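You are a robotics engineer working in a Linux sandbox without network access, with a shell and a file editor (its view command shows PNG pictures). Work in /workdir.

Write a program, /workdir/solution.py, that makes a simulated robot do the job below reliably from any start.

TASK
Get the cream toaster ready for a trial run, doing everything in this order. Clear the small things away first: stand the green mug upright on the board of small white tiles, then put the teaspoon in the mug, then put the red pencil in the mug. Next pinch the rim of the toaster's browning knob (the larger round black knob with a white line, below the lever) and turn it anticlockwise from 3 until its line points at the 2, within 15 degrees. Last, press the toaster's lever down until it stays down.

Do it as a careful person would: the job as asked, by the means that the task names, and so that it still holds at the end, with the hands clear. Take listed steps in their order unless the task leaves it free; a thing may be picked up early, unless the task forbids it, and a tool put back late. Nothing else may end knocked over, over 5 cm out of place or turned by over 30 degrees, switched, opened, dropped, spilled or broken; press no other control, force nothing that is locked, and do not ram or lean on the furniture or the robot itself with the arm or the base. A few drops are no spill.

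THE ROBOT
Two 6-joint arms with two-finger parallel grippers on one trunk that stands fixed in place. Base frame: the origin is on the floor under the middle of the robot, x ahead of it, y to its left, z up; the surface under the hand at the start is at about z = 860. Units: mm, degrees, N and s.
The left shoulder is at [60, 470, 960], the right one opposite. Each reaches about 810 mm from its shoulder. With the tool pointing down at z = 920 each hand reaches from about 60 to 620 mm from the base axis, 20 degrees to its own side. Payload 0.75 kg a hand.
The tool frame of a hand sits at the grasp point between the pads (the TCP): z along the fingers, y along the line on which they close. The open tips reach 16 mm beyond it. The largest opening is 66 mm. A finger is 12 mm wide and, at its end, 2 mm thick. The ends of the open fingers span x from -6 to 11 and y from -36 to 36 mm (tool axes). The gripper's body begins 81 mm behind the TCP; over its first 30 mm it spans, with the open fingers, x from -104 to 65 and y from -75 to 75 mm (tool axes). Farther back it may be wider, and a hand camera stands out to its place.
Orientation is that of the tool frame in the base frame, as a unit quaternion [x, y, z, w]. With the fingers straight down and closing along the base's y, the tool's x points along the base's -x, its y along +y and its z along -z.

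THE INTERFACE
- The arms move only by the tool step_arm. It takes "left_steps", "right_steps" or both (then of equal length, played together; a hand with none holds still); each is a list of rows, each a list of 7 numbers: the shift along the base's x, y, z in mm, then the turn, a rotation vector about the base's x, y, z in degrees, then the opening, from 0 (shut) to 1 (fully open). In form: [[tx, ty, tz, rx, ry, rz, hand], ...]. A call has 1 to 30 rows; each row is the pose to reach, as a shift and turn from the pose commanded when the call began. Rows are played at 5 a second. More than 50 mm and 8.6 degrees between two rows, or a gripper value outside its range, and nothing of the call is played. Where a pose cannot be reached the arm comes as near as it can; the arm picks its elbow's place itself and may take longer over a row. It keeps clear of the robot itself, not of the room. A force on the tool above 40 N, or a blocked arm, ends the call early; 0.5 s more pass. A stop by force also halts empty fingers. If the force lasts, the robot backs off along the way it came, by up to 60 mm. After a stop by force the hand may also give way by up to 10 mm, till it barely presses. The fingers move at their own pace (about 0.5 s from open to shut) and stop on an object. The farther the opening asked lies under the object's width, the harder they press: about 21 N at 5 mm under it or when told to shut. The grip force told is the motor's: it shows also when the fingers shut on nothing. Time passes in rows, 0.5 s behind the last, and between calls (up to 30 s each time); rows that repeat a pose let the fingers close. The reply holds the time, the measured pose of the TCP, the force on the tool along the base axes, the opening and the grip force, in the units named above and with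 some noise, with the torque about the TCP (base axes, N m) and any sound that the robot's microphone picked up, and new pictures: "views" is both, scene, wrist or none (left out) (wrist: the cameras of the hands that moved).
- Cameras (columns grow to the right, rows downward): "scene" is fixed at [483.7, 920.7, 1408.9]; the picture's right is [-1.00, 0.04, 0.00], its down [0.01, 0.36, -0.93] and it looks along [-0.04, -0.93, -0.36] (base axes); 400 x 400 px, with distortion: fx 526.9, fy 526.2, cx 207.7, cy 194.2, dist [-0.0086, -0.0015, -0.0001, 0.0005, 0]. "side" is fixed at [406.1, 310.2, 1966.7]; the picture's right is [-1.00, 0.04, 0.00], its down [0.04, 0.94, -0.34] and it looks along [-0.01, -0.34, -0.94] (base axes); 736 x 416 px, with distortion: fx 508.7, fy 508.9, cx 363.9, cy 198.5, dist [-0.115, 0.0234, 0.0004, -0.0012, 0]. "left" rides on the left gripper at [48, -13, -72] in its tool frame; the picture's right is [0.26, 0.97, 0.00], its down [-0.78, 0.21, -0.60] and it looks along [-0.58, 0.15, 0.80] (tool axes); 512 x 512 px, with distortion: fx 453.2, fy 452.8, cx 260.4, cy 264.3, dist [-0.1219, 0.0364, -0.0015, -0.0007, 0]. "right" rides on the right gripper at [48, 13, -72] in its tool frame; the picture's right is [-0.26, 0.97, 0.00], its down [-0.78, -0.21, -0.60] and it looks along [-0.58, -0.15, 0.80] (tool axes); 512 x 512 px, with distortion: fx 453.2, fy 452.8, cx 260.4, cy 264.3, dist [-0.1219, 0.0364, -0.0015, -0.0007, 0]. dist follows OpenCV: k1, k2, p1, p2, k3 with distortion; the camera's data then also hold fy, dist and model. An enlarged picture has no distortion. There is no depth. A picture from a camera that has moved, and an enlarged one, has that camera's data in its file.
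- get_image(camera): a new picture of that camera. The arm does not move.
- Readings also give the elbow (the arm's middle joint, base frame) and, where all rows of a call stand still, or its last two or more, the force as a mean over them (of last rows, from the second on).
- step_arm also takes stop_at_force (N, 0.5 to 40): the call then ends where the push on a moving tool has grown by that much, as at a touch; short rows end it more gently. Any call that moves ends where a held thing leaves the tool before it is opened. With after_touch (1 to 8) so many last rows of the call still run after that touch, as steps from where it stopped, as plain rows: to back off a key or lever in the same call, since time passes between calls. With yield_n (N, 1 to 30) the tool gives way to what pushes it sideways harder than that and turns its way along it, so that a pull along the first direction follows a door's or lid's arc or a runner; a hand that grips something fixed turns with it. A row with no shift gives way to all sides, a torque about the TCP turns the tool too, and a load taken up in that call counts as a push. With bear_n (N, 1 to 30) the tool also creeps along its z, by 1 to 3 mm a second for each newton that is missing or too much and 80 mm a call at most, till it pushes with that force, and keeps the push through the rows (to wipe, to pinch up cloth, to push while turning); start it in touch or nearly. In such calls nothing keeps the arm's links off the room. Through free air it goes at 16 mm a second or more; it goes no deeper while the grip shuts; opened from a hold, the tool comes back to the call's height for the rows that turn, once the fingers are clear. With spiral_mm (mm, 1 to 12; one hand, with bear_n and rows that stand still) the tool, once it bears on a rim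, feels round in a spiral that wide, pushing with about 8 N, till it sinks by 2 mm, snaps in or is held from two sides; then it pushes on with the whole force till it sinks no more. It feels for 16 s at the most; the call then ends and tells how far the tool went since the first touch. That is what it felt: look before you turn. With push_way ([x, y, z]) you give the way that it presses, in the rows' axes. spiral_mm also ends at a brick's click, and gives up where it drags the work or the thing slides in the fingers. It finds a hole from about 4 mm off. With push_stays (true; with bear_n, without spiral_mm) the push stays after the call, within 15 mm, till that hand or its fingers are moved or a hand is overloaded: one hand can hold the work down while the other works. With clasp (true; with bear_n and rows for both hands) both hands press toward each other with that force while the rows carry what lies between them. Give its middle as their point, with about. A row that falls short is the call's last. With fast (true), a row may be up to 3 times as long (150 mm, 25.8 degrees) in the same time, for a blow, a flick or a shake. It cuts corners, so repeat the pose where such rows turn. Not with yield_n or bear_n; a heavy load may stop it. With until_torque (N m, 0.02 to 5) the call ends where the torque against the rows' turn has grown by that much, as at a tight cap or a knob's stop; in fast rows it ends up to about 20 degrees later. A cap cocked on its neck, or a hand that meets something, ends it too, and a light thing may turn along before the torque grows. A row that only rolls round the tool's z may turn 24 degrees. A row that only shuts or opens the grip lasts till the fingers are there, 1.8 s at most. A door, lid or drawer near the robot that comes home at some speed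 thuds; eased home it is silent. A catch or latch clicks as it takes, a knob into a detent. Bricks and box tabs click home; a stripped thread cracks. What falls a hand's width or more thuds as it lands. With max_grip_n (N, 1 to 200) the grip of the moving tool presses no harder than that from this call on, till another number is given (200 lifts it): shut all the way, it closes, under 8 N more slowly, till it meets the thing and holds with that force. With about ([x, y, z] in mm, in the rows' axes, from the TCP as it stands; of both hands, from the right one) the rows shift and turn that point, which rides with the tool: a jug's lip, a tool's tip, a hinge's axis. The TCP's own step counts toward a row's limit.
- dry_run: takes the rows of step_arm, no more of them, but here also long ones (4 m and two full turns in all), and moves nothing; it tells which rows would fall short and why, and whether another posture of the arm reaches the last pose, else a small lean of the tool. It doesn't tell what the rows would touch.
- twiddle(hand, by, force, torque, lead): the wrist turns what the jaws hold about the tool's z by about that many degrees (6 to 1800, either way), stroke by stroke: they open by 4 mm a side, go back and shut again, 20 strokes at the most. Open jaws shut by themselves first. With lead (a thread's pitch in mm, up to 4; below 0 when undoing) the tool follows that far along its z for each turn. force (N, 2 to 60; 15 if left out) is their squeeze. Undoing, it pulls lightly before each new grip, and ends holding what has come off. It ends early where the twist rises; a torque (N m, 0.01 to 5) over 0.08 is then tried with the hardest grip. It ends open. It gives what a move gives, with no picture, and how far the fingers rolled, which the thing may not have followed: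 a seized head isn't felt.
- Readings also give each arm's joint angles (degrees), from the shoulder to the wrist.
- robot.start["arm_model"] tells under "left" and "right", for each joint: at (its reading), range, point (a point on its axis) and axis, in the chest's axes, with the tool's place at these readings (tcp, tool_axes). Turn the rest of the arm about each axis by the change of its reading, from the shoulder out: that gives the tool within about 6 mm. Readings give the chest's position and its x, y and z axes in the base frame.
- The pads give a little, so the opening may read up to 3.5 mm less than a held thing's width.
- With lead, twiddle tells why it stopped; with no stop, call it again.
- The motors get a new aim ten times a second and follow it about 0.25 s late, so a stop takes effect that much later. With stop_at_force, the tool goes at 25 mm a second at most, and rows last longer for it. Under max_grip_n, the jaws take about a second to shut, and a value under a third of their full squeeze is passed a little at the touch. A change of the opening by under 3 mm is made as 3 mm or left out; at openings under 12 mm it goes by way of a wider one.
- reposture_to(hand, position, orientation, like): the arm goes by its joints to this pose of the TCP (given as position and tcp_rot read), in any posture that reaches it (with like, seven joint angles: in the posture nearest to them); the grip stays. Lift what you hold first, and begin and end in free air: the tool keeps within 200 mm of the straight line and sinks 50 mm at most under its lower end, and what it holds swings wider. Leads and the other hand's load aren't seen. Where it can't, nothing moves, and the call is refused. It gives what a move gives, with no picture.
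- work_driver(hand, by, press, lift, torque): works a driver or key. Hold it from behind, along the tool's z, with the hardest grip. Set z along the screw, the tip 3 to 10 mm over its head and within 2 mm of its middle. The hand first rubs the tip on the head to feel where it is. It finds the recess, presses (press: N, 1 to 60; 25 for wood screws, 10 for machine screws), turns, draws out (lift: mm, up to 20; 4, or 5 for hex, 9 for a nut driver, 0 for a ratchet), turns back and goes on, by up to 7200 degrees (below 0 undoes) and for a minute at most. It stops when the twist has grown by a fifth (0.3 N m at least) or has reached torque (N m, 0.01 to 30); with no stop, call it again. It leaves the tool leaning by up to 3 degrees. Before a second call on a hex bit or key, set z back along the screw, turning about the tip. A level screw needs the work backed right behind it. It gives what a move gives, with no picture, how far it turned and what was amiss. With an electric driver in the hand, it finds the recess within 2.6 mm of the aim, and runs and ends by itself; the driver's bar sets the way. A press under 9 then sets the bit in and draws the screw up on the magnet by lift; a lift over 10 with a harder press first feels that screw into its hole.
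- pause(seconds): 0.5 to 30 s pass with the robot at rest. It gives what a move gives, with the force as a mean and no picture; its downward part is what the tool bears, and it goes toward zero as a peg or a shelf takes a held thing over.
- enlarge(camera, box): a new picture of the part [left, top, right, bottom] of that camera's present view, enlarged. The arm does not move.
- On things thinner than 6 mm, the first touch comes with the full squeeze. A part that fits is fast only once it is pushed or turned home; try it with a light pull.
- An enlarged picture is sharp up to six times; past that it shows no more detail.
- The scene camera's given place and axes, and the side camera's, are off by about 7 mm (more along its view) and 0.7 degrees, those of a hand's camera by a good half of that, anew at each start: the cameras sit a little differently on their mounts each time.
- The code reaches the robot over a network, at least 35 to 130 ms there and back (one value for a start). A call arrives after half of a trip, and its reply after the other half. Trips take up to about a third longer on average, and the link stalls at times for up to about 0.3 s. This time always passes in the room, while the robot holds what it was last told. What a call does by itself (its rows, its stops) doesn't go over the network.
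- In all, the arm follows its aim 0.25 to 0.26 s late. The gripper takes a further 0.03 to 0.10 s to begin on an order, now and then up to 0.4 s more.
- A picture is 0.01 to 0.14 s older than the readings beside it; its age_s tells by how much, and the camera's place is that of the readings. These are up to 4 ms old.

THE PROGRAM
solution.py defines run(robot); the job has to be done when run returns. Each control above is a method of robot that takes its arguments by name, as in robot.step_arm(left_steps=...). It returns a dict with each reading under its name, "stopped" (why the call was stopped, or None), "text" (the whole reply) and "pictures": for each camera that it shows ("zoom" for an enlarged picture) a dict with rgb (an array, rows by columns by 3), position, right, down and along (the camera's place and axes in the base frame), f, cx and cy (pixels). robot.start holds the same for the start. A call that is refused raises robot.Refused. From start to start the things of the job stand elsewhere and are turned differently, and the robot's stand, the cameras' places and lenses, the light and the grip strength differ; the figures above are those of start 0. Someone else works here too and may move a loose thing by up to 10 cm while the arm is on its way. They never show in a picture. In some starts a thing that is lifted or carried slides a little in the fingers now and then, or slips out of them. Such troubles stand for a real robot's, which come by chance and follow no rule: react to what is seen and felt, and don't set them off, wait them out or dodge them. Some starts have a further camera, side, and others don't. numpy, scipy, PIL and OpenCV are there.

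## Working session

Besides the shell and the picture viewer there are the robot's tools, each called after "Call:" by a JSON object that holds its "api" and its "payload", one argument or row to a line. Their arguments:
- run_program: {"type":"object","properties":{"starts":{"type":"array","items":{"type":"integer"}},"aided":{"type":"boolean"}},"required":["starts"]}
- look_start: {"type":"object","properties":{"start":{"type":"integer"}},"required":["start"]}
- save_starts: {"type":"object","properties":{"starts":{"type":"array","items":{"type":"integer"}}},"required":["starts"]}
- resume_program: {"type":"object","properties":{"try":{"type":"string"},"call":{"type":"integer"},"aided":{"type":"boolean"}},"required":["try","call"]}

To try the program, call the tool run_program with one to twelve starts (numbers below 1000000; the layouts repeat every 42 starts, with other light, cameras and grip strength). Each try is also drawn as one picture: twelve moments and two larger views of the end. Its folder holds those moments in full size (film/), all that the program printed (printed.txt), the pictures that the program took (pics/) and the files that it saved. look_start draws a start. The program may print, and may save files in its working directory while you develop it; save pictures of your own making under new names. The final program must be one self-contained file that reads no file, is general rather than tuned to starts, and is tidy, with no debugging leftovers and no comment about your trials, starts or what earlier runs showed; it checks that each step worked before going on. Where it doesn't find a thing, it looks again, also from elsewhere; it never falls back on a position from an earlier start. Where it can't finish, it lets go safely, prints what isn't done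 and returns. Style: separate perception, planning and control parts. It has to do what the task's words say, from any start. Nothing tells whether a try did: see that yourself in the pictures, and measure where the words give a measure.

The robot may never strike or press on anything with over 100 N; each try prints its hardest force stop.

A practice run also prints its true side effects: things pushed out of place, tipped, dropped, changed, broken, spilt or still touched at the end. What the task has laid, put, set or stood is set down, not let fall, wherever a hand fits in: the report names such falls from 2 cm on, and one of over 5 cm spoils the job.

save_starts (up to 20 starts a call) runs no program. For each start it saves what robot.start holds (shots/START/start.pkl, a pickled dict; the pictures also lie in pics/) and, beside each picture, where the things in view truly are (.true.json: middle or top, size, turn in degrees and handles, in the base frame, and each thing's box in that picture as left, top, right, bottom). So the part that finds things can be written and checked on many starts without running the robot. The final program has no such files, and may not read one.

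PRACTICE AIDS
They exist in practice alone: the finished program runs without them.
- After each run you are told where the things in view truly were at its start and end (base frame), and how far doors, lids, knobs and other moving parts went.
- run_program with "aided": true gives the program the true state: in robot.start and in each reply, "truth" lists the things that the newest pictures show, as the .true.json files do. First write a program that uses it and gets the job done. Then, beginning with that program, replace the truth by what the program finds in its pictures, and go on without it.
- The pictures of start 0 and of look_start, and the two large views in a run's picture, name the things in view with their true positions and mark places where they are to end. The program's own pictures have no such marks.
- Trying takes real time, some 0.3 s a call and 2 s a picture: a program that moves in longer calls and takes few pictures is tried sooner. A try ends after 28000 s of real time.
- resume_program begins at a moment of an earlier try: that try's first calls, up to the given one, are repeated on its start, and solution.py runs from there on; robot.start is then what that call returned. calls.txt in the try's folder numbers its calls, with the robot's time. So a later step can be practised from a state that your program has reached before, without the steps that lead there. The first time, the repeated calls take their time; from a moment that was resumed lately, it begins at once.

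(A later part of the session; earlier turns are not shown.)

View /workdir/v/a.png

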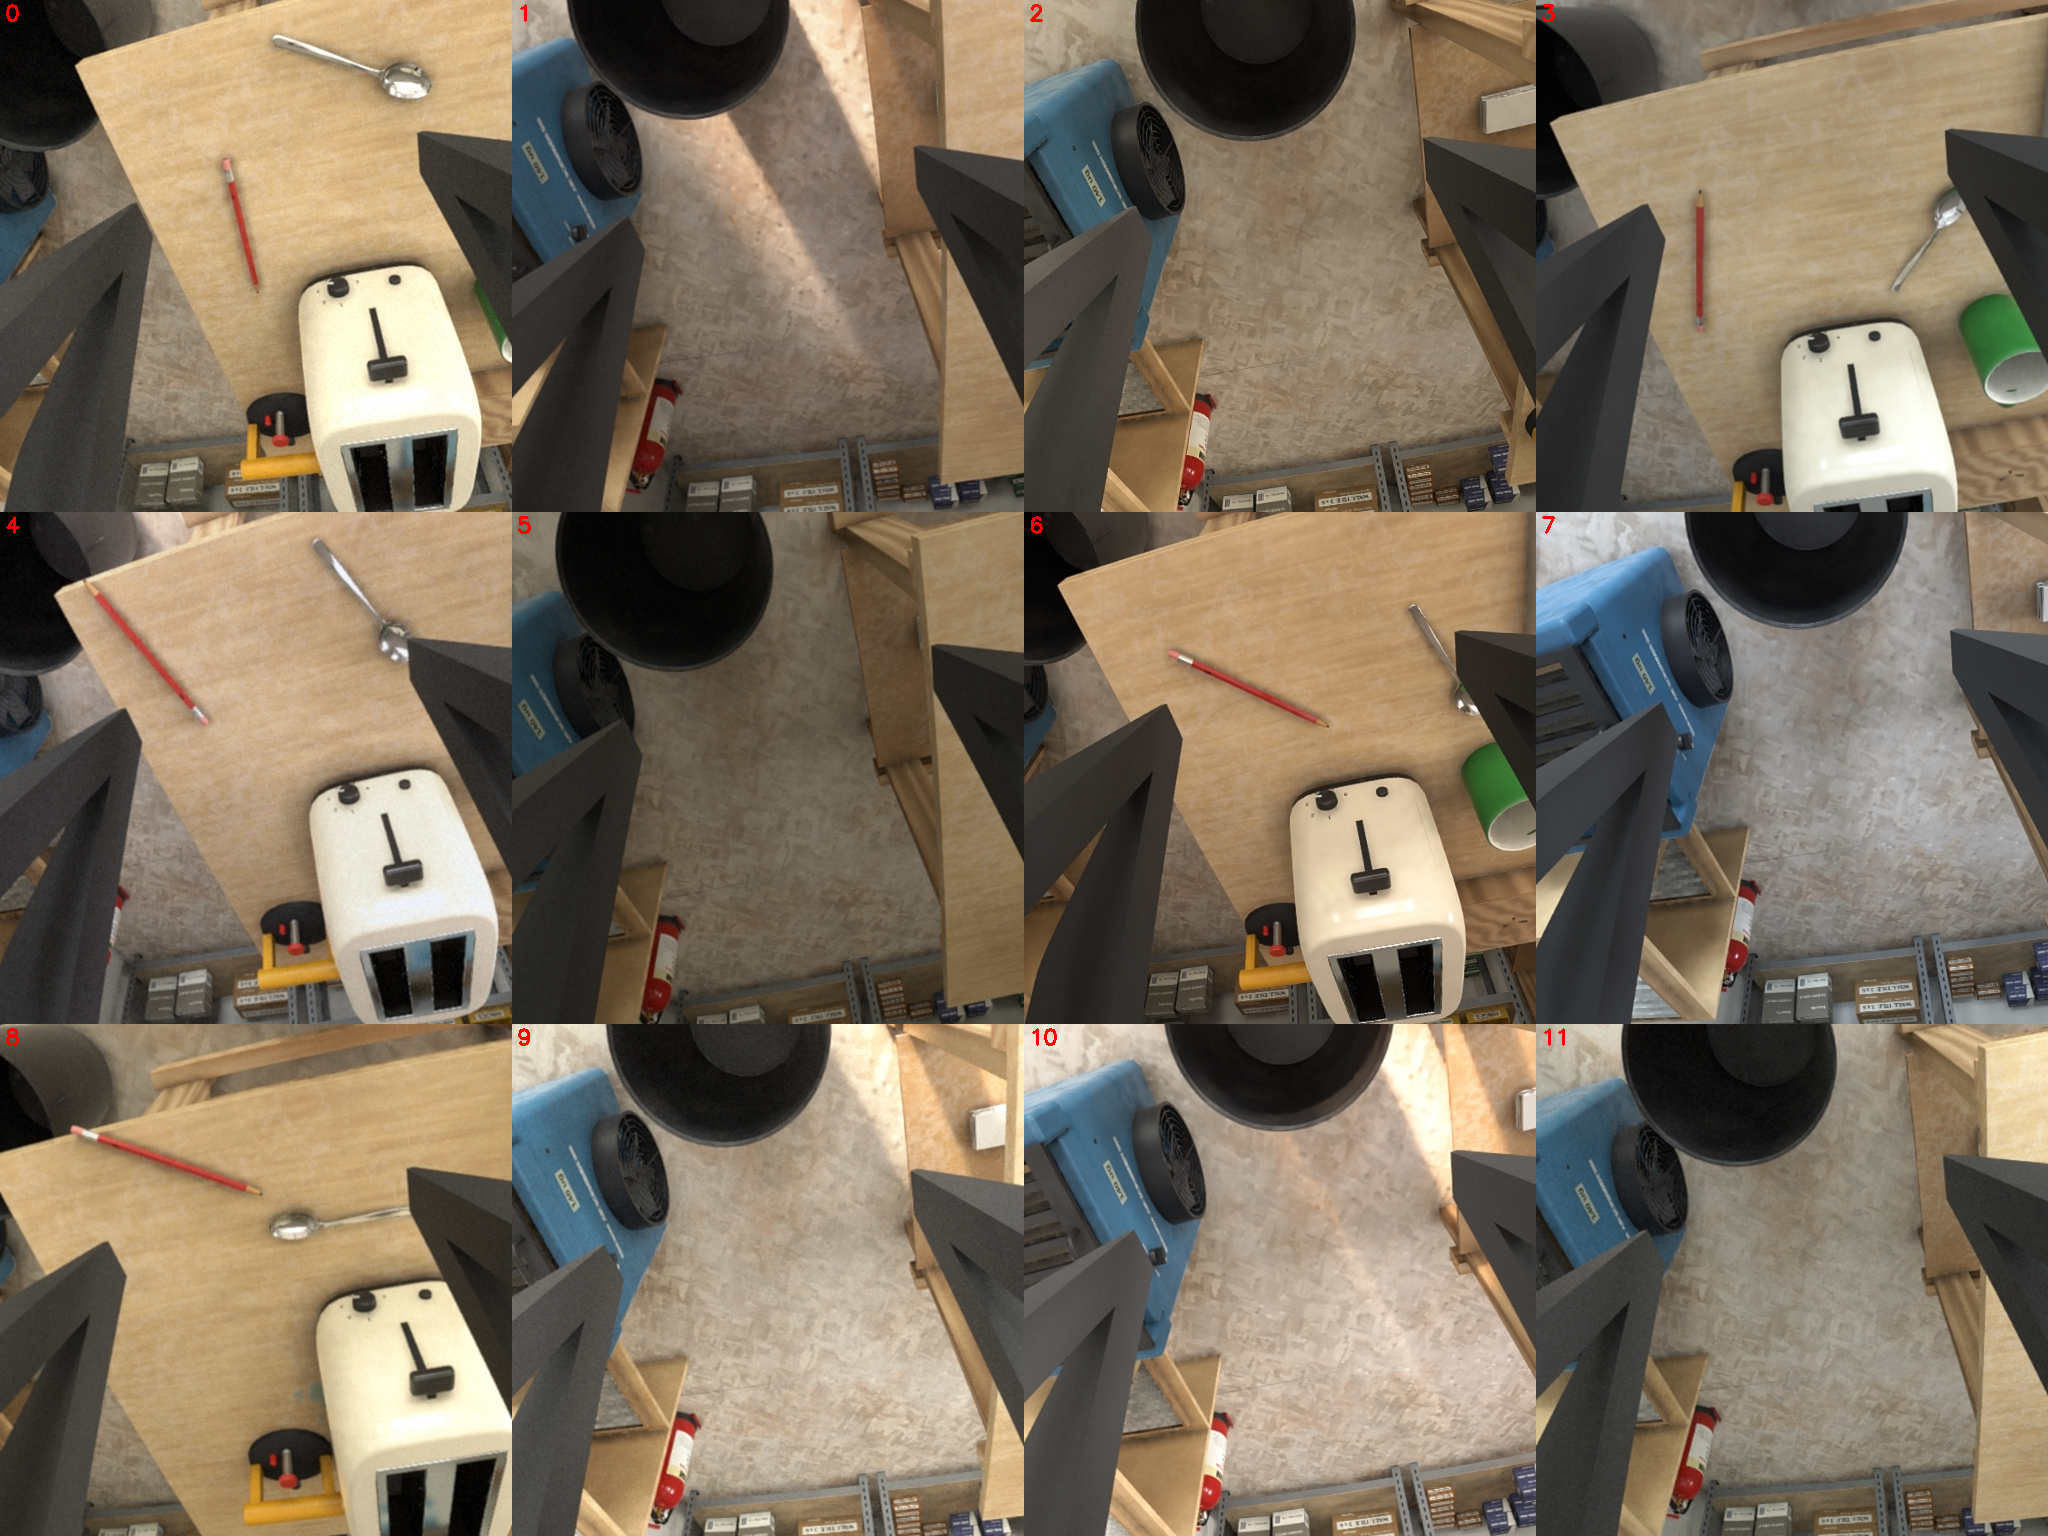

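View /workdir/v/b.png

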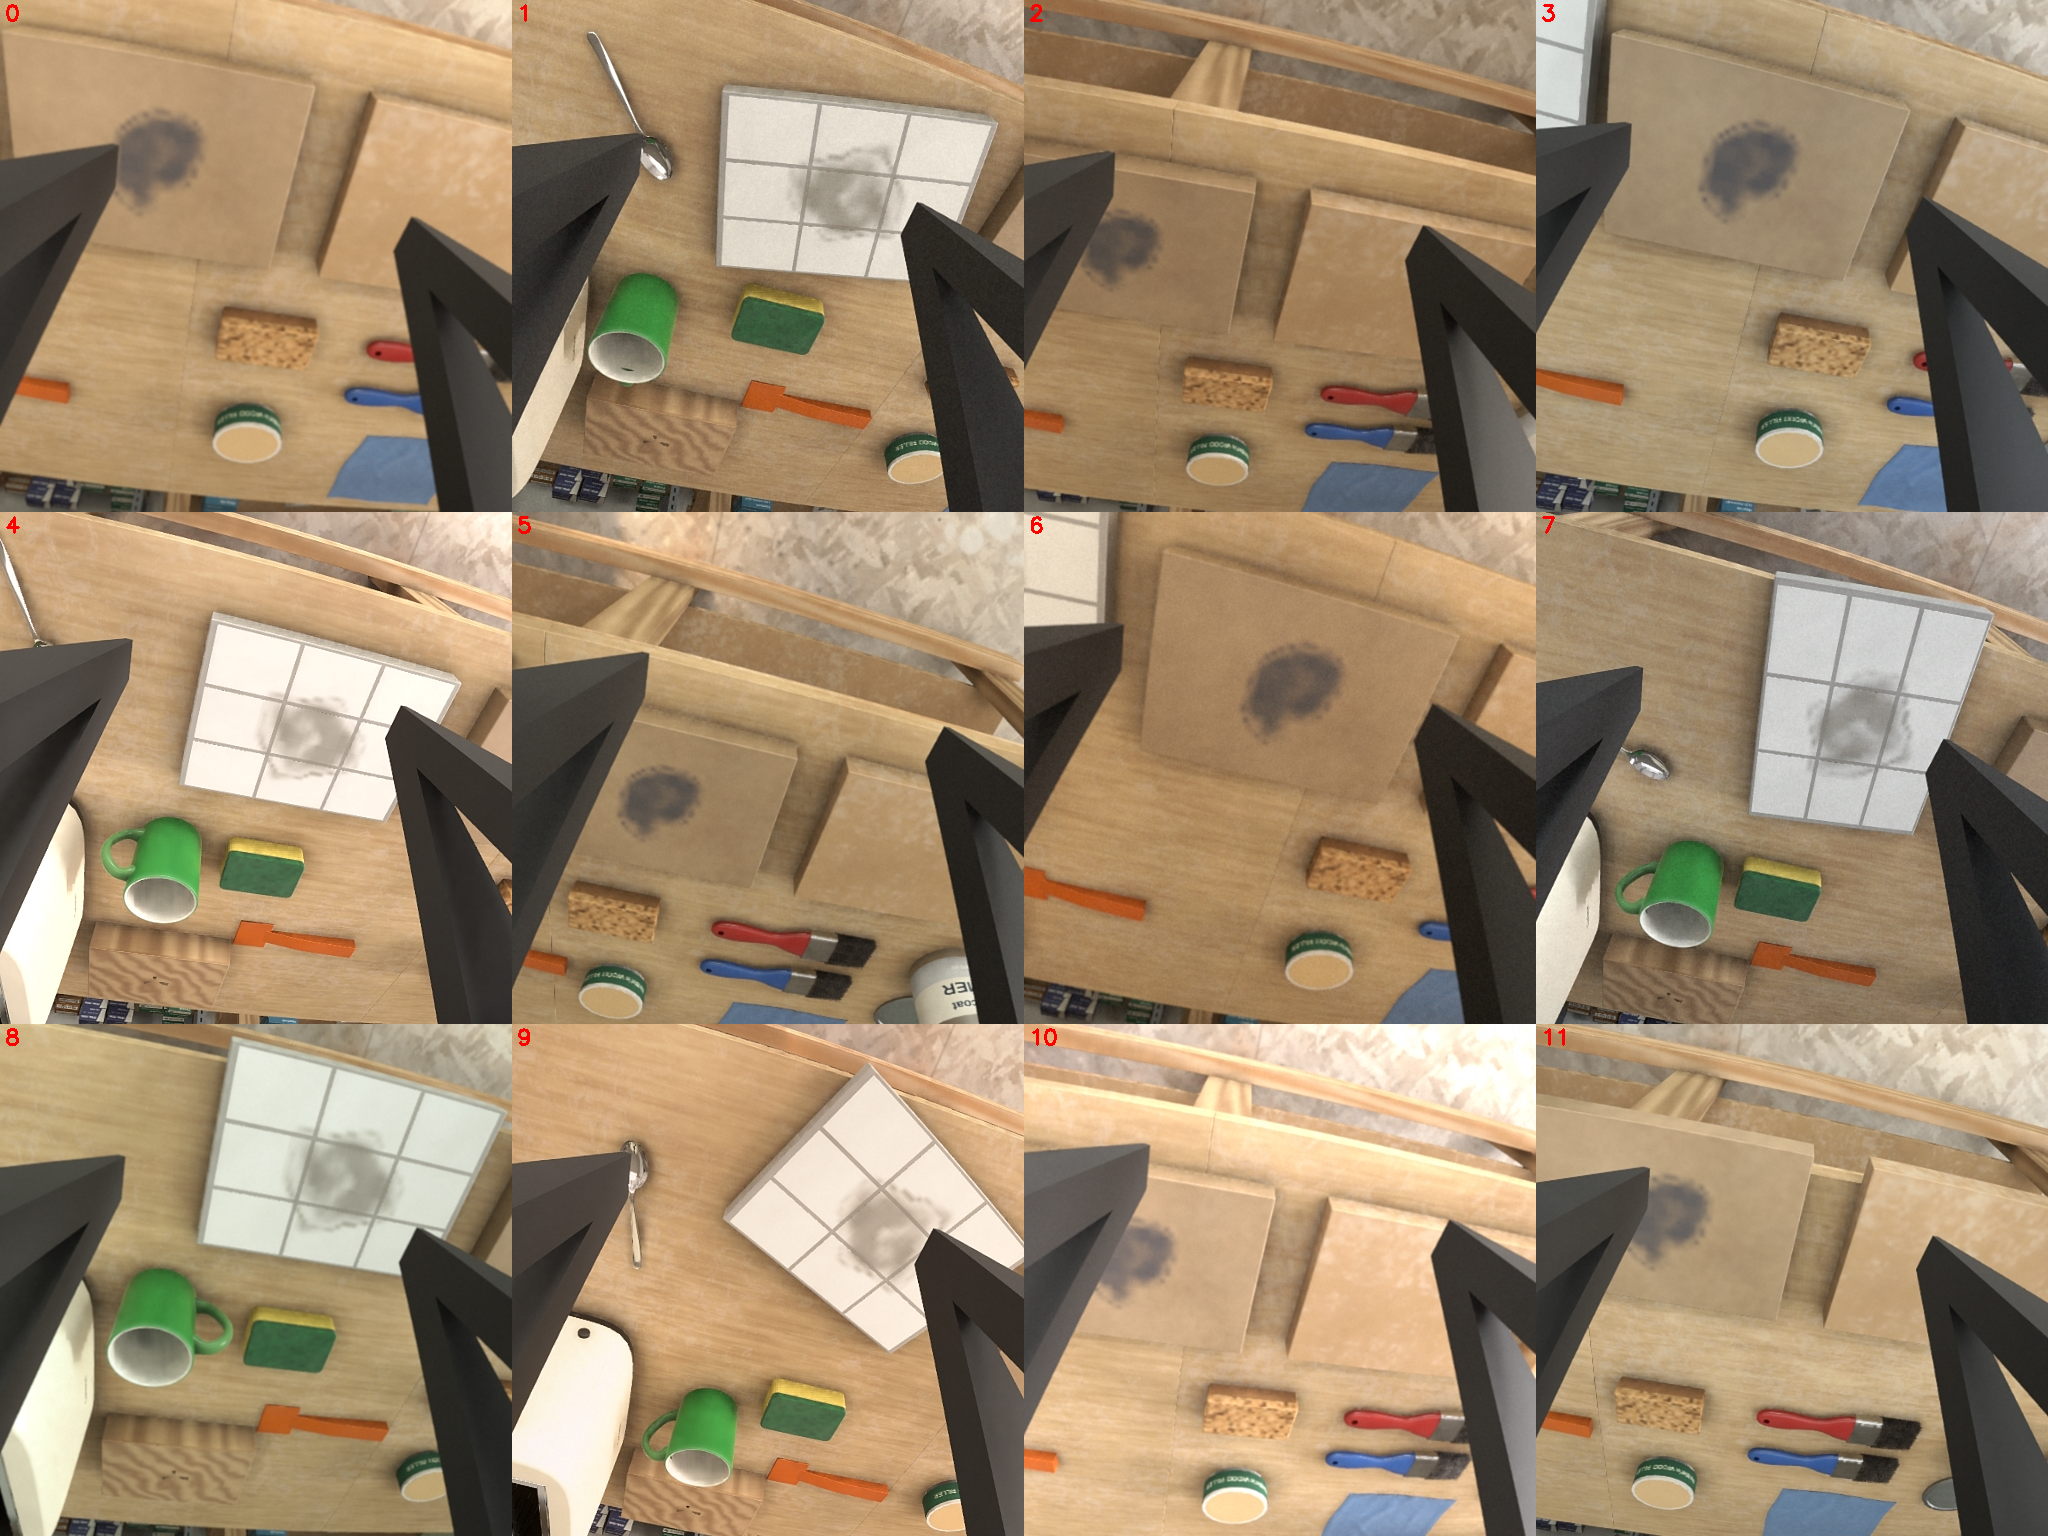

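```bash
cd /workdir; cat > camerr.py <<'E'
import json,pickle,numpy as np,cv2
from scipy.spatial.transform import Rotation as Rot
from scipy.optimize import least_squares
def proj(p,R,t,X):
    c=(X-t)@R
    x,y=c[:,0]/c[:,2],c[:,1]/c[:,2]
    k1,k2,p1,p2,k3=p['dist']; r2=x*x+y*y; g=1+k1*r2+k2*r2*r2
    return np.c_[p['f']*(x*g+2*p1*x*y+p2*(r2+2*x*x))+p['cx'],p['fy']*(y*g+p1*(r2+2*y*y)+2*p2*x*y)+p['cy']]
def corners(t):
    s=np.array(t['size'])/2
    C=np.array([[a,b,c] for a in(-1,1) for b in(-1,1) for c in(-1,1)])*s
    return Rot.from_euler('z',t['yaw'],degrees=True).apply(C)+t['centre']
def fit(p,things):
    R0=np.c_[p['right'],p['down'],p['along']]; t0=np.array(p['position'])
    use=[t for t in things if 'box' in t and t['name'] in('tile sample board','marked panel','MDF panel','sanding block','pencil','toaster cancel button','toaster browning dial')]
    def res(v):
        R=Rot.from_rotvec(v[:3],degrees=True).as_matrix()@R0; r=[]
        for t in use:
            b=np.array(t['box'],float)
            if 'size' in t:
                q=proj(p,R,t0+v[3:],corners(t)); d=np.r_[q.min(0),q.max(0)]-b
                r+=list(d[(b>-60)&(b<570)])
            else:
                q=proj(p,R,t0+v[3:],np.array([t.get('pivot',t['centre'])]))[0]; r+=list(q-(b[:2]+b[2:])/2)
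        return np.r_[r,v[:3]/10,v[3:]/30]
    o=least_squares(res,np.zeros(6),loss='soft_l1')
    return o.x,o.fun[:-6]
if __name__=='__main__':
  np.set_printoptions(precision=1,suppress=True,linewidth=200)
  for cam in('left','right'):
    for s in range(40):
        p=pickle.load(open(f'shots/{s}/start.pkl','rb'))['pictures'][cam]
        th=json.load(open(f'shots/{s}/pics/000_{cam}.true.json'))['things']
        v,r=fit(p,th)
        if len(r)>=8: print(cam,s,p['position'],v,len(r),'rms %.1f'%np.sqrt(np.mean(r**2)))
E
python3 camerr.py
```

```text
left 0 [ 252.3  457.4 1248.9] [-14.1  24.3  -9.1 180.  131.9 148.1] 16 rms 44.5
left 2 [ 197.5  655.9 1247.6] [-4.8  0.5 -4.6 -3.1 57.6 25.6] 8 rms 5.7
left 3 [ 251.5  456.8 1252.8] [-16.7   6.9  -4.   -4.  204.4 222.8] 12 rms 38.9
left 5 [ 174.8  675.4 1246.1] [-28.4   6.9 -13.1  20.5 252.6  44.8] 8 rms 60.4
left 6 [ 253.1  457.1 1249.8] [-33.   15.2  -9.  128.8 251.3 -16.8] 8 rms 25.6
left 10 [ 186.3  665.3 1247.8] [ 0.   3.2 -2.6 -1.7 22.8 30.5] 8 rms 2.8
left 11 [ 185.3  665.9 1246.7] [  6.1  20.6  -1.9 146.7 -41.   61.1] 8 rms 2.9
left 15 [ 205.4  647.7 1247.4] [-4.   9.5 -1.9 64.7 43.4 75.7] 8 rms 5.0
left 16 [ 253.2  458.3 1252.4] [-9.4  1.3 -2.   0.6 40.7 46.8] 8 rms 39.5
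left 17 [ 206.2  648.4 1244.3] [-10.    2.5  -2.  -21.5  93.7  49.5] 8 rms 8.9
left 19 [ 189.4  661.6 1247.2] [ -2.    0.1   4.9 -12.1  26.3  35.4] 8 rms 5.8
left 20 [ 187.5  663.9 1249.2] [  4.7  -1.1   3.7   5.  -26.4   9.5] 8 rms 2.4
left 21 [ 205.4  650.3 1247.3] [ -0.9   2.7   1.1  30.2 -13.4  37.7] 8 rms 2.9
left 23 [ 189.   663.2 1247.8] [  0.8  -3.2   1.4 -13.7 -12.5  -1.5] 8 rms 1.7
left 24 [ 214.7  637.6 1245.7] [-2.4  4.3  0.5  1.5 32.8 74.9] 8 rms 9.2
left 27 [ 253.3  456.8 1256.5] [ -8.   20.4  -1.1 154.4  43.  135. ] 16 rms 28.8
left 28 [ 216.2  105.1 1253.1] [-23.7   8.7 -23.7  79.3 232.5  -1.3] 8 rms 39.7
left 30 [ 252.1  458.  1248.3] [ -1.6   0.8 -16.6   2.4  30.   27.4] 8 rms 65.8
left 31 [ 252.7  458.  1246.9] [  24.1   11.9    1.9   88.9 -128.9  -43.8] 8 rms 7.6
left 32 [ 252.   457.1 1250.9] [  4.8  14.4  -0.3  91.3 -72.9  63.9] 12 rms 8.8
left 33 [ 252.8  456.6 1249. ] [-6.1  1.7 -7.7 -9.6 57.7 52.4] 12 rms 37.0
left 34 [ 206.   648.5 1247.7] [ -5.6  -0.5  -2.8 -16.1  50.6  38.5] 8 rms 5.7
left 35 [ 196.2  657.5 1248.4] [-5.7 -1.3  1.1 -2.3 42.3 56.5] 8 rms 6.1
left 38 [ 253.5  456.1 1252.1] [-3.4 13.6 -4.3 98.4 30.1 82.2] 12 rms 5.5
left 39 [ 252.5  456.2 1251.5] [  2.5   8.2  -0.   58.2 -14.1  66.3] 12 rms 3.4
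right 0 [ 224.9 -213.2 1253.1] [ -0.3  -4.5   0.9 -16.6  -8.6  -6.5] 8 rms 1.1
right 3 [ 217.2 -106.3 1251.9] [  34.7    9.5    5.9   64.6 -241.7   -2.8] 12 rms 31.8
right 4 [ 220.4  -99.2 1251.6] [ -0.5  -6.4  -1.3 -23.8   5.6 -11. ] 8 rms 0.6
right 6 [ 221.7  -90.6 1250.9] [  33.1   12.     8.7  103.8 -279.4   44. ] 12 rms 29.6
right 8 [ 206.3 -126.3 1252. ] [ -2.5  -5.1   2.5 -43.1  22.9 -27.1] 8 rms 0.6
right 13 [ 218.2 -100.2 1251.5] [ 0.   1.3 -1.6  6.4  6.9 -2.2] 8 rms 0.8
right 15 [ 213.2 -115.2 1252.2] [ -2.2   0.7   1.4   3.1 -10.9  13.2] 8 rms 1.2
right 16 [ 209.9 -121.9 1252.5] [ -1.8  -4.8  -2.  -36.2  33.  -49.1] 8 rms 0.5
right 18 [ 220.1  -95.9 1251.8] [-2.   2.4 -7.3  9.9 35.5 26. ] 8 rms 1.4
right 21 [ 219.5 -101.5 1252.1] [  0.7  -1.4  -3.1 -27.9  10.8  -7.2] 8 rms 0.8
right 27 [ 254.7 -170.6 1252.7] [  2.    2.7   1.4 -15.1  37.4   4.1] 8 rms 0.4
right 30 [ 215.  -111.7 1251.9] [ -4.1  -4.3  -0.2 -15.1  28.8 -10.6] 8 rms 0.3
right 31 [ 249.4 -181.3 1252.1] [ -3.7  -3.7   4.5 -16.6   4.1 -11.7] 8 rms 0.9
right 32 [ 249.  -281.  1253.2] [ -3.2  -5.2   1.2 -32.3  -0.6 -29.4] 8 rms 0.8
right 33 [ 222.   -91.1 1252. ] [-0.8 -2.2  3.7 -0.1 -0.2 -3.8] 8 rms 1.7
right 35 [ 219.8 -100.5 1251.4] [  26.4    3.8    9.8   27.3 -225.2  -31.5] 8 rms 6.0
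right 38 [ 259.7 -269.7 1253.3] [ -1.9  -4.4  -7.2 -22.4  34.9 -17.6] 8 rms 0.9
right 39 [ 222.7 -214.8 1253.4] [  33.9    3.5   12.4   29.5 -286.4  -45.1] 12 rms 29.4
```

```bash
cd /workdir; mkdir -p dev; cat > dev/xlib.py <<'E'
import numpy as np, cv2, pickle, time
from scipy.spatial.transform import Rotation as Rot
np.set_printoptions(precision=1,suppress=True,linewidth=200)
def rx(a): a=np.radians(a); c,s=np.cos(a),np.sin(a); return np.array([[1,0,0],[0,c,-s],[0,s,c]])
def ry(a): a=np.radians(a); c,s=np.cos(a),np.sin(a); return np.array([[c,0,s],[0,1,0],[-s,0,c]])
def rz(a): a=np.radians(a); c,s=np.cos(a),np.sin(a); return np.array([[c,-s,0],[s,c,0],[0,0,1]])
def rotvec(R): return Rot.from_matrix(R).as_rotvec(degrees=True)
def rotm(v): return Rot.from_rotvec(v,degrees=True).as_matrix()
T0=ry(90)
def tool(az,pitch,roll=0): return rz(az)@ry(pitch)@rx(roll)@T0
class Kin:
    def __init__(s,side):
        s.sg=1 if side=='right' else -1
        s.sh=np.array([60,-470*s.sg,960.])
        s.lo=np.array([-175,-104,2,-175,-105,-175.]); s.hi=np.array([175,70,178,175,126,175.])
    def fk(s,q):
        A=rz(s.sg*q[0])@ry(q[1]); e=s.sh+A@[59.55,0,300]
        B=A@ry(q[2]-90); w=e+B@[300,0,0]
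        R=B@rx(s.sg*q[3])@ry(q[4])@rx(s.sg*q[5])@T0
        return w+199.8*R[:,2],R
    def ik(s,p,R):
        w=p-199.8*R[:,2]-s.sh; az=np.degrees(np.arctan2(w[1],w[0])); r=np.hypot(w[0],w[1]); d=np.linalg.norm(w)
        L1=np.hypot(59.55,300);L2=300
        c=(L1*L1+d*d-L2*L2)/(2*L1*d)
        if abs(c)>1: return []
        el=np.arctan2(w[2],r)+np.arccos(c)
        q2=90-np.degrees(el)-np.degrees(np.arctan2(59.55,300))
        fp=np.degrees(np.arctan2(L1*np.sin(el)-w[2],r-L1*np.cos(el)))
        M=(rz(az)@ry(fp)).T@R@T0.T
        out=[]
        for sg in(1,-1):
            b=sg*np.degrees(np.arccos(np.clip(M[0,0],-1,1)))
            a=np.degrees(np.arctan2(sg*M[1,0],-sg*M[2,0])); c=np.degrees(np.arctan2(sg*M[0,1],sg*M[0,2]))
            q=np.array([s.sg*az,q2,fp-q2+90,s.sg*a,b,s.sg*c])
            if (q>=s.lo).all() and (q<=s.hi).all(): out.append(q)
        return out
class Hand:
    def __init__(s,robot,side,log):
        s.robot=robot;s.side=side;s.kin=Kin(side);s.log=log
        s.read(robot.start); s.cp=s.p.copy(); s.cR=s.R.copy(); s.g=1.0
    def read(s,r):
        s.r=r
        s.p=np.array(r[s.side+'_position']); s.R=Rot.from_quat(r[s.side+'_tcp_rot']).as_matrix()
        s.q=np.delete(np.array(r[s.side+'_joint angles']),2); s.f=np.array(r[s.side+'_wrist_force']); s.w=r[s.side+'_grip_width']
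    def rows(s,poses,**kw):
        for i in range(0,len(poses),30):
            ch=poses[i:i+30]
            rows=[[*map(float,p-s.cp),*map(float,rotvec(R@s.cR.T)),float(g)] for p,R,g in ch]
            k=dict(kw)
            if i+30<len(poses): k['views']='none'
            r=s.robot.step_arm(**{s.side+'_steps':rows},**k)
            s.cp,s.cR,s.g=ch[-1]; s.read(r)
            r=dict(r); r['cmd']=(s.side,s.cp,s.cR,s.g); s.log.append(r)
            print(s.side,'t',r['time'],'cmd',s.cp,'err',s.p-s.cp,'rot',rotvec(s.R@s.cR.T),'F',s.f,'w',s.w,'q',s.q,r['stopped'])
        return r
    def line(s,p,R=None,g=None,step=30,astep=7,hold=1,**kw):
        R=s.cR if R is None else R; g=s.g if g is None else g; p=np.array(p,float)
        rv=rotvec(R@s.cR.T); n=int(max(1,np.ceil(np.linalg.norm(p-s.cp)/step),np.ceil(np.linalg.norm(rv)/astep)))
        P=[(s.cp+(p-s.cp)*k/n,rotm(rv*k/n)@s.cR,g) for k in range(1,n+1)]
        return s.rows(P+[P[-1]]*hold,**kw)
    def joint(s,p,R,g=None,hold=1,**kw):
        g=s.g if g is None else g
        q0=min(s.kin.ik(s.cp,s.cR),key=lambda q:np.abs(q-s.q).sum())
        S=s.kin.ik(np.array(p,float),R)
        if not S: print('no ik',p); return None
        q1=min(S,key=lambda q:np.abs(q-q0).sum())
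        n=1
        while True:
            P=[s.kin.fk(q0+(q1-q0)*k/n) for k in range(n+1)]
            if all(np.linalg.norm(a[0]-b[0])<40 and np.linalg.norm(rotvec(a[1]@b[1].T))<8 for a,b in zip(P,P[1:])) and np.abs(q1-q0).max()/n<10: break
            n+=1
        P=[(a,b,g) for a,b in P[1:]]
        return s.rows(P+[P[-1]]*hold,**kw)
E
cat > dev/x1.py <<'E'
def run(robot):
    log=[]
    L=Hand(robot,'left',log);R=Hand(robot,'right',log)
    print(robot.start.keys()); print([m for m in dir(robot) if not m.startswith('_')])
    print(L.kin.fk(L.q),L.p,L.kin.ik(L.p,L.R),L.q); print(R.kin.fk(R.q),R.p,R.kin.ik(R.p,R.R),R.q)
    r=L.line(L.cp,views='wrist',g=0,hold=4); print(r['text']); print(r.keys())
    r=L.line(L.cp,views='wrist',g=0.4,hold=4)
    r=L.line(L.cp,views='wrist',g=1,hold=4)
    B=np.array([397,157,882.])
    def look(H,az,pitch,roll,dist,target=B):
        Rt=tool(az,pitch,roll); s=H.kin.sg
        cam=np.array([48,13*s,-72]); al=np.array([-0.58,-0.15*s,0.80])
        al=np.array([-0.45,-0.12*s,0.885])
        p=target-Rt@(cam+al*dist)
        return H.joint(p,Rt,views='wrist',hold=3)
    for az,pitch,roll,dist in [(-43,90,0,380),(-43,90,0,300),(-43,110,0,330),(-43,70,0,380),(-43,90,45,330),(-43,90,90,330),(-43,90,135,330),(-43,90,-45,330),(-43,90,-90,330),(-43,90,-135,330),(-43,70,-160,330),(-43,45,-160,330),(-43,20,-160,330),(-43,90,0,380),(0,90,0,330),(-90,70,0,330),(10,70,0,330),(-43,90,0,380)]:
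        look(L,az,pitch,roll,dist)
    L.joint([300,470,1175],tool(0,90),views='none')
    K=np.array([551,-219,898.])
    for d,ph in((200,60),(140,45),(100,30),(50,30)):
        Rt=tool(0,ph)
        R.joint(K-Rt[:,2]*d,Rt,views='both',hold=3)
    r=robot.enlarge(camera='right',box=[150,50,400,300]); log.append(r); print(r['text'])
    r=robot.enlarge(camera='scene',box=[120,120,280,280]); log.append(r); print(r['text'])
    r=robot.enlarge(camera='side',box=[250,60,450,260]); log.append(r); print(r['text'])
    print(robot.dry_run(right_steps=[[400,0,0,0,0,0,1]])['text'])
    pickle.dump((robot.start,log),open('log.pkl','wb'))
E
cat dev/xlib.py dev/x1.py > solution.py
```

```text
(no output)
```

Call:
{"api": "run_program", "payload": {
  "starts": [0],
  "aided": true
}}

```text
start 0: the program ran to its end; ended at 64 s after 27 calls; force stops 0; side effects: none; picture: runs/003_start0/film.png
truly, at the start (base frame, mm): mug middle [608.0, -30.0, 907.0], turned -161.0 degrees; tile sample board middle [397.0, 157.0, 871.0], turned -178.0 degrees; teaspoon middle [337.0, -170.0, 867.0], turned 61.0 degrees; pencil middle [482.0, -306.0, 864.0], turned -5.0 degrees; toaster browning dial middle [551.0, -219.0, 898.0], turned to 100.0 degrees (shut 0.0, open 250.0); toaster lever middle [661.0, -189.0, 986.0], slid to -0.0 (shut 0.0, open 76.0); marked panel middle [420.0, 401.0, 875.0], turned -90.0 degrees; MDF panel middle [420.0, 691.0, 875.0], turned -90.0 degrees; toaster cancel button middle [555.0, -159.0, 898.0], slid to -0.0 (shut 0.0, open 2.0); sanding block middle [620.0, 540.0, 875.0], turned -90.0 degrees
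truly, at the end (base frame, mm): mug middle [608.0, -30.0, 907.0], turned -161.0 degrees; tile sample board middle [397.0, 157.0, 871.0], turned -178.0 degrees; teaspoon middle [337.0, -170.0, 867.0], turned 61.0 degrees; pencil middle [482.0, -306.0, 864.0], turned -5.0 degrees; toaster browning dial middle [551.0, -219.0, 898.0], turned to 100.0 degrees (shut 0.0, open 250.0); toaster lever middle [661.0, -189.0, 986.0], slid to -0.0 (shut 0.0, open 76.0); toaster cancel button middle [555.0, -159.0, 898.0], slid to -0.0 (shut 0.0, open 2.0); toaster middle [692.0, -189.0, 955.0], turned -90.0 degrees; vacuum lifter plunger middle [802.0, -339.0, 914.0], slid to -0.0 (shut 0.0, open 20.0); grout sponge middle [620.0, 111.0, 876.0]; vacuum lifter middle [840.0, -339.0, 910.0], turned -90.0 degrees; marked panel middle [420.0, 401.0, 875.0], turned -90.0 degrees; dented board middle [870.0, 11.0, 882.0], turned -90.0 degrees
truly, parts that move: toaster browning dial turns from 0 (shut) to 250 (open) degrees: 100 at the start, 100 to 100 on the way, 100 at the end; toaster lever slides from 0 (shut) to 76 (open) mm: -0 at the start, -0 to -0 on the way, -0 at the end; toaster cancel button slides from 0 (shut) to 2 (open) mm: -0 at the start, -0 to -0 on the way, -0 at the end; vacuum lifter plunger slides from 0 (shut) to 20 (open) mm: -0 at the start, -0 to -0 on the way, -0 at the end
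 57.2] None
left t 24.4 cmd [ 347.9   65.4 1102. ] err [-0.9 -0.8 -2.8] rot [ 0.9  0.2 -0.3] F [-12.2  16.6 -10.5] w 66.1 q [ 54.9  40.4  19.7  -0.5 120.8 101.3] None
no ik [ 427.1   57.5 1102. ]
left t 27.6 cmd [ 406.7  135.1 1124.2] err [  1.6  -5.1 -16.5] rot [ 2.3  2.  -0.4] F [ 15.7 -15.9  11. ] w 66.1 q [ 44.6  15.   62.6  -0.7  85.4 161.1] None
left t 30.0 cmd [ 330.4  206.3 1110.8] err [ 2.2 -1.7 -7.1] rot [1.9 1.9 0.2] F [10.7 -8.8  6. ] w 66.1 q [ 45.1 -21.4 113.2  -2.2  45.8 163.1] None
left t 33.2 cmd [ 265.3  267.  1054.6] err [  5.9 -41.8  54.4] rot [-6.5 -3.4 -6.6] F [ 8.7 -6.3  6.3] w 66.1 q [ 47.8 -43.7 146.1  76.9   2.4  84.7] None
left t 39.2 cmd [ 284.8  217.  1146.3] err [-18.4 -68.   47.9] rot [-2.1  8.8 -1. ] F [-12.6  17.1 -19.9] w 66.1 q [ 53.   15.8  42.1  10.2 125.4  14.6] None
left t 41.6 cmd [ 296.5  130.4 1102. ] err [-19.  -65.4  48.9] rot [-6.7  4.9 -1.3] F [ -9.9  16.9 -12. ] w 66.1 q [ 58.4  26.3  34.5   8.6 115.9  61. ] None
left t 45.6 cmd [ 370.4  326.7 1054.4] err [-15.8 -69.3  42.7] rot [ 5.2  8.5 -3.6] F [15.  -8.3  9.1] w 66.1 q [ 26.5   1.4  83.   17.2  97.3 -63.8] None
left t 50.2 cmd [ 234.5  101.3 1054.4] err [-19.  -64.6  48.9] rot [-6.2  3.7 -3.7] F [-3.4 18.2 -8.9] w 66.1 q [ 76.5  15.7  62.3 -14.7  94.2  81.7] None
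left t 53.0 cmd [ 284.8  217.  1146.3] err [-18.4 -69.8  46. ] rot [-2.   8.6 -1.2] F [ -8.3   9.3 -12.6] w 66.1 q [ 53.2  15.9  42.4   9.8 125.   14.4] None
left t 55.5 cmd [ 300.  470. 1175.] err [-11.8 -67.2  48.6] rot [-7.5  5.3 -1.3] F [12.5 -3.7 12.1] w 66.1 q [  9.6 -12.4  71.3   9.9 124.9  13.6] None
right t 57.9 cmd [ 451.  -219.  1071.2] err [-5.1 -0.5  2.3] rot [0.5 0.1 0.3] F [1.2 1.4 7.2] w 66.1 q [ 41.    3.8  87.9 -20.4  66.   45.5] None
right t 59.7 cmd [ 452. -219.  997.] err [-1.7 -2.7 -6. ] rot [-0.3  0.7  0.1] F [7.5 6.7 3.3] w 66.1 q [ 44.8   3.7 110.1 -47.3  42.2  73.8] None
right t 61.9 cmd [ 464.4 -219.   948. ] err [-0.6 -2.7  4.9] rot [ 0.4 -0.3  0.4] F [1.4 1.  5.1] w 66.1 q [ 47.    9.6 120.8 -90.9  39.  119.1] None
right t 63.5 cmd [ 507.7 -219.   923. ] err [-6.2 -4.2 -2. ] rot [-0.2  0.3  0.7] F [-9.9 -7.3  4.7] w 66.1 q [ 42.3  17.4 116.1 -97.6  35.4 123.3] None
1.98 times; it has an f, cx and cy of its own
2.50 times; it has an f, cx and cy of its own
2.06 times; it has an f, cx and cy of its own
right hand would fall short: row 1 (row 1: joint 2 at its end (1 is at the shoulder); short by 126.0 mm and 0.0 degrees; no clear posture reaches the last pose from here)
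```

```bash
cd /workdir; ls runs/003_start0 runs/003_start0/pics | head -80; head -c 7000 runs/003_start0/printed.txt; cat runs/003_start0/calls.txt | cut -c1-200 | head -30
```

```text
runs/003_start0:
calls.txt
film
film.png
log.pkl
pics
printed.txt
solution.py

runs/003_start0/pics:
000_left.json
000_left.png
000_right.json
000_right.png
000_scene.json
000_scene.png
000_side.json
000_side.png
001_left.json
001_left.png
002_left.json
002_left.png
003_left.json
003_left.png
005_left.json
005_left.png
006_left.json
006_left.png
007_left.json
007_left.png
009_left.json
009_left.png
010_left.json
010_left.png
012_left.json
012_left.png
013_left.json
013_left.png
015_left.json
015_left.png
016_left.json
016_left.png
018_left.json
018_left.png
019_left.json
019_left.png
021_left.json
021_left.png
022_left.json
022_left.png
024_left.json
024_left.png
025_left.json
025_left.png
028_right.json
028_right.png
028_scene.json
028_scene.png
029_right.json
029_right.png
029_scene.json
029_scene.png
030_right.json
030_right.png
030_scene.json
030_scene.png
031_right.json
031_right.png
031_scene.json
031_scene.png
032_zoom.json
032_zoom.png
033_zoom.json
033_zoom.png
034_zoom.json
034_zoom.png
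dict_keys(['stopped', 'text', 'time', 'left_position', 'left_tcp_rot', 'left_wrist_force', 'left_moment', 'left_grip_width', 'left_gripper_force', 'left_joint angles', 'left_elbow', 'right_position', 'right_tcp_rot', 'right_wrist_force', 'right_moment', 'right_grip_width', 'right_gripper_force', 'right_joint angles', 'right_elbow', 'chest position', 'chest axes', 'truth', 'pictures', 'arm_model'])
['Refused', 'start']
(array([ 300.6,  470.4, 1175.3]), array([[-1., -0., -0.],
       [-0.,  1., -0.],
       [ 0.,  0., -1.]])) [ 300.9  470.2 1175.2] [array([ -0. , -18.1,  86.3,   0. , 112.1,   0.2])] [ -0.1 -18.1  86.3   0.  112.2   0.1]
(array([ 271.9, -226.6, 1180.3]), array([[-1., -0., -0.],
       [-0.,  1., -0.],
       [ 0., -0., -1.]])) [ 271.9 -227.  1180.4] [array([ 48.9,  -2.1,  68.9,   0. , 113.7,  48.9])] [ 48.9  -2.   68.8   0.1 113.8  48.8]
left t 2.0 cmd [ 300.9  470.2 1175.2] err [-0.2  0.1  0.1] rot [0. 0. 0.] F [-1.4  0.3 -2.2] w 0.0 q [ -0.1 -18.1  86.3   0.  112.2   0.1] None
time: 2.0
left_position: [300.7, 470.3, 1175.3]
left_tcp_rot: [-0.002, 1.0, 0.0, -0.003]
left_wrist_force: [-1.4, 0.3, -2.2]
left_mean force: [-1.26, -0.05, -2.08]
left_moment: [0.01, -0.29, 0.04]
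left_grip_width: 0.0
left_gripper_force: 15.3
left_joint angles: [-0.1, -18.1, 0.0, 86.3, 0.0, 112.2, 0.1]
left_elbow: [23.9, 469.9, 1264.1]
right_position: [272.0, -226.9, 1180.6]
right_tcp_rot: [-0.001, 1.0, -0.003, -0.003]
right_wrist_force: [-3.3, -4.7, -7.6]
right_mean force: [-3.94, -4.99, -7.47]
right_moment: [0.34, -0.23, 0.02]
right_grip_width: 66.1
right_gripper_force: 0.0
right_joint angles: [48.9, -2.0, 0.0, 68.7, 0.1, 113.8, 48.8]
right_elbow: [92.0, -432.9, 1261.9]
left joints allow a turn about the tool's z of: [170.0, -170.0]
chest position: [-0.0, 0.1, 960.1]
chest axes: [[1.0, 0.0, 0.0], [0.0, 1.0, 0.0], [0.0, 0.0, 1.0]]
dict_keys(['stopped', 'text', 'time', 'left_position', 'left_tcp_rot', 'left_wrist_force', 'left_mean force', 'left_moment', 'left_grip_width', 'left_gripper_force', 'left_joint angles', 'left_elbow', 'right_position', 'right_tcp_rot', 'right_wrist_force', 'right_mean force', 'right_moment', 'right_grip_width', 'right_gripper_force', 'right_joint angles', 'right_elbow', "left joints allow a turn about the tool's z of", 'chest position', 'chest axes', 'truth', 'pictures', 'cmd'])
left t 3.8 cmd [ 300.9  470.2 1175.2] err [-0.2  0.1  0.1] rot [-0.   0.1 -0. ] F [-0.9  0.3 -2. ] w 25.8 q [ -0.1 -18.1  86.3   0.  112.3   0.1] None
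left t 5.8 cmd [ 300.9  470.2 1175.2] err [-0.2  0.1  0.1] rot [-0.   0.1 -0. ] F [-1.3  0.4 -2.2] w 66.1 q [ -0.1 -18.   86.3   0.  112.3   0.1] None
left t 8.6 cmd [ 284.8  217.  1146.3] err [-2.3  2.7 -2.1] rot [ 0.3  0.2 -0.1] F [-7.9 11.4 -9.6] w 66.1 q [ 48.4  -2.3  76.4   0.  106.3   5.4] None
left t 10.4 cmd [ 317.7  199.5 1075.5] err [-3.  -0.7  2. ] rot [-0.2 -0.3  0.1] F [ 0.2 -1.2  7.6] w 66.1 q [46.8  2.2 84.   0.  93.4  3.8] None
no ik [ 364.8  150.6 1123.2]
left t 12.4 cmd [ 224.1  273.6 1088.3] err [-1.2 -3.9 -3.4] rot [ 0.8  0.5 -0. ] F [ 7.  -7.7  7.7] w 66.1 q [ 53.6 -31.3 116.3  -3.7  76.4  10.8] None
left t 15.0 cmd [ 366.9  256.5 1102. ] err [-2.2 -0.2 -1.8] rot [-0.1  0.6 -0.1] F [-13.3   8.7 -10.3] w 66.1 q [ 34.8   3.3  78.3   0.4  98.9 -53.2] None
left t 17.4 cmd [ 446.1  248.6 1102. ] err [-1.7 -0.7 -2.5] rot [ 0.1  0.9 -0.1] F [-18.7  10.2 -13.5] w 66.1 q [  29.8   19.6   55.6    0.4  105.7 -103.2] None
no ik [ 496.5  187.1 1102. ]
left t 22.0 cmd [ 297.5  126.9 1102. ] err [  1.8  -4.6 -13.2] rot [ 1.7  0.7 -0.3] F [ 13.1 -17.1   7.6] w 66.1 q [ 55.6  14.7  65.   -0.3 102.2  57.2] None
left t 24.4 cmd [ 347.9   65.4 1102. ] err [-0.9 -0.8 -2.8] rot [ 0.9  0.2 -0.3] F [-12.2  16.6 -10.5] w 66.1 q [ 54.9  40.4  19.7  -0.5 120.8 101.3] None
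no ik [ 427.1   57.5 1102. ]
left t 27.6 cmd [ 406.7  135.1 1124.2] err [  1.6  -5.1 -16.5] rot [ 2.3  2.  -0.4] F [ 15.7 -15.9  11. ] w 66.1 q [ 44.6  15.   62.6  -0.7  85.4 161.1] None
left t 30.0 cmd [ 330.4  206.3 1110.8] err [ 2.2 -1.7 -7.1] rot [1.9 1.9 0.2] F [10.7 -8.8  6. ] w 66.1 q [ 45.1 -21.4 113.2  -2.2  45.8 163.1] None
left t 33.2 cmd [ 265.3  267.  1054.6] err [  5.9 -41.8  54.4] rot [-6.5 -3.4 -6.6] F [ 8.7 -6.3  6.3] w 66.1 q [ 47.8 -43.7 146.1  76.9   2.4  84.7] None
left t 39.2 cmd [ 284.8  217.  1146.3] err [-18.4 -68.   47.9] rot [-2.1  8.8 -1. ] F [-12.6  17.1 -19.9] w 66.1 q [ 53.   15.8  42.1  10.2 125.4  14.6] None
left t 41.6 cmd [ 296.5  130.4 1102. ] err [-19.  -65.4  48.9] rot [-6.7  4.9 -1.3] F [ -9.9  16.9 -12. ] w 66.1 q [ 58.4  26.3  34.5   8.6 115.9  61. ] None
left t 45.6 cmd [ 370.4  326.7 1054.4] err [-15.8 -69.3  42.7] rot [ 5.2  8.5 -3.6] F [15.  -8.3  9.1] w 66.1 q [ 26.5   1.4  83.   17.2  97.3 -63.8] None
left t 50.2 cmd [ 234.5  101.3 1054.4] err [-19.  -64.6  48.9] rot [-6.2  3.7 -3.7] F [-3.4 18.2 -8.9] w 66.1 q [ 76.5  15.7  62.3 -14.7  94.2  81.7] None
left t 53.0 cmd [ 284.8  217.  1146.3] err [-18.4 -69.8  46. ] rot [-2.   8.6 -1.2] F [ -8.3   9.3 -12.6] w 66.1 q [ 53.2  15.9  42.4   9.8 125.   14.4] None
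left t 55.5 cmd [ 300.  470. 1175.] err [-11.8 -67.2  48.6] rot [-7.5  5.3 -1.3] F [12.5 -3.7 12.1] w 66.1 q [  9.6 -12.4  71.3   9.9 124.9  13.6] None
right t 57.9 cmd [ 451.  -219.  1071.2] err [-5.1 -0.5  2.3] rot [0.5 0.1 0.3] F [1.2 1.4 7.2] w 66.1 q [ 41.    3.8  87.9 -20.4  66.   45.5] None
right t 59.7 cmd [ 452. -219.  997.] err [-1.7 -2.7 -6. ] rot [-0.3  0.7  0.1] F [7.5 6.7 3.3] w 66.1 q [ 44.8   3.7 110.1 -47.3  42.2  73.8] None
right t 61.9 cmd [ 464.4 -219.   948. ] err [-0.6 -2.7  4.9] rot [ 0.4 -0.3  0.4] F [1.4 1.  5.1] w 66.1 q [ 47.    9.6 120.8 -90.9  39.  119.1] None
right t 63.5 cmd [ 507.7 -219.   923. ] err [-6.2 -4.2 -2. ] rot [-0.2  0.3  0.7] F [-9.9 -7.3  4.7] w 66.1 q [ 42.3  17.4 116.1 -97.6  35.4 123.3] None
1.98 times; it has an f, cx and cy of its own
2.50 times; it has an f, cx and cy of its own
2.06 times; it has an f, cx and cy of its own
right hand would fall short: row 1 (row 1: joint 2 at its end (1 is at the shoulder); short by 126.0 mm and 0.0 degrees; no clear posture reaches the last pose from here)
1 2.0 s step_arm
2 3.8 s step_arm
3 5.8 s step_arm
4 8.6 s step_arm
5 10.4 s step_arm
6 12.4 s step_arm
7 15.0 s step_arm
8 17.4 s step_arm
9 22.0 s step_arm
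10 24.4 s step_arm
11 27.6 s step_arm
12 30.0 s step_arm
13 33.2 s step_arm
14 39.2 s step_arm
15 41.6 s step_arm
16 45.6 s step_arm
17 50.2 s step_arm
18 53.0 s step_arm
19 55.5 s step_arm
20 57.9 s step_arm
21 59.7 s step_arm
22 61.9 s step_arm
23 63.5 s step_arm
24 63.6 s enlarge
25 63.7 s enlarge
26 63.8 s enlarge
27 63.9 s dry_run
```

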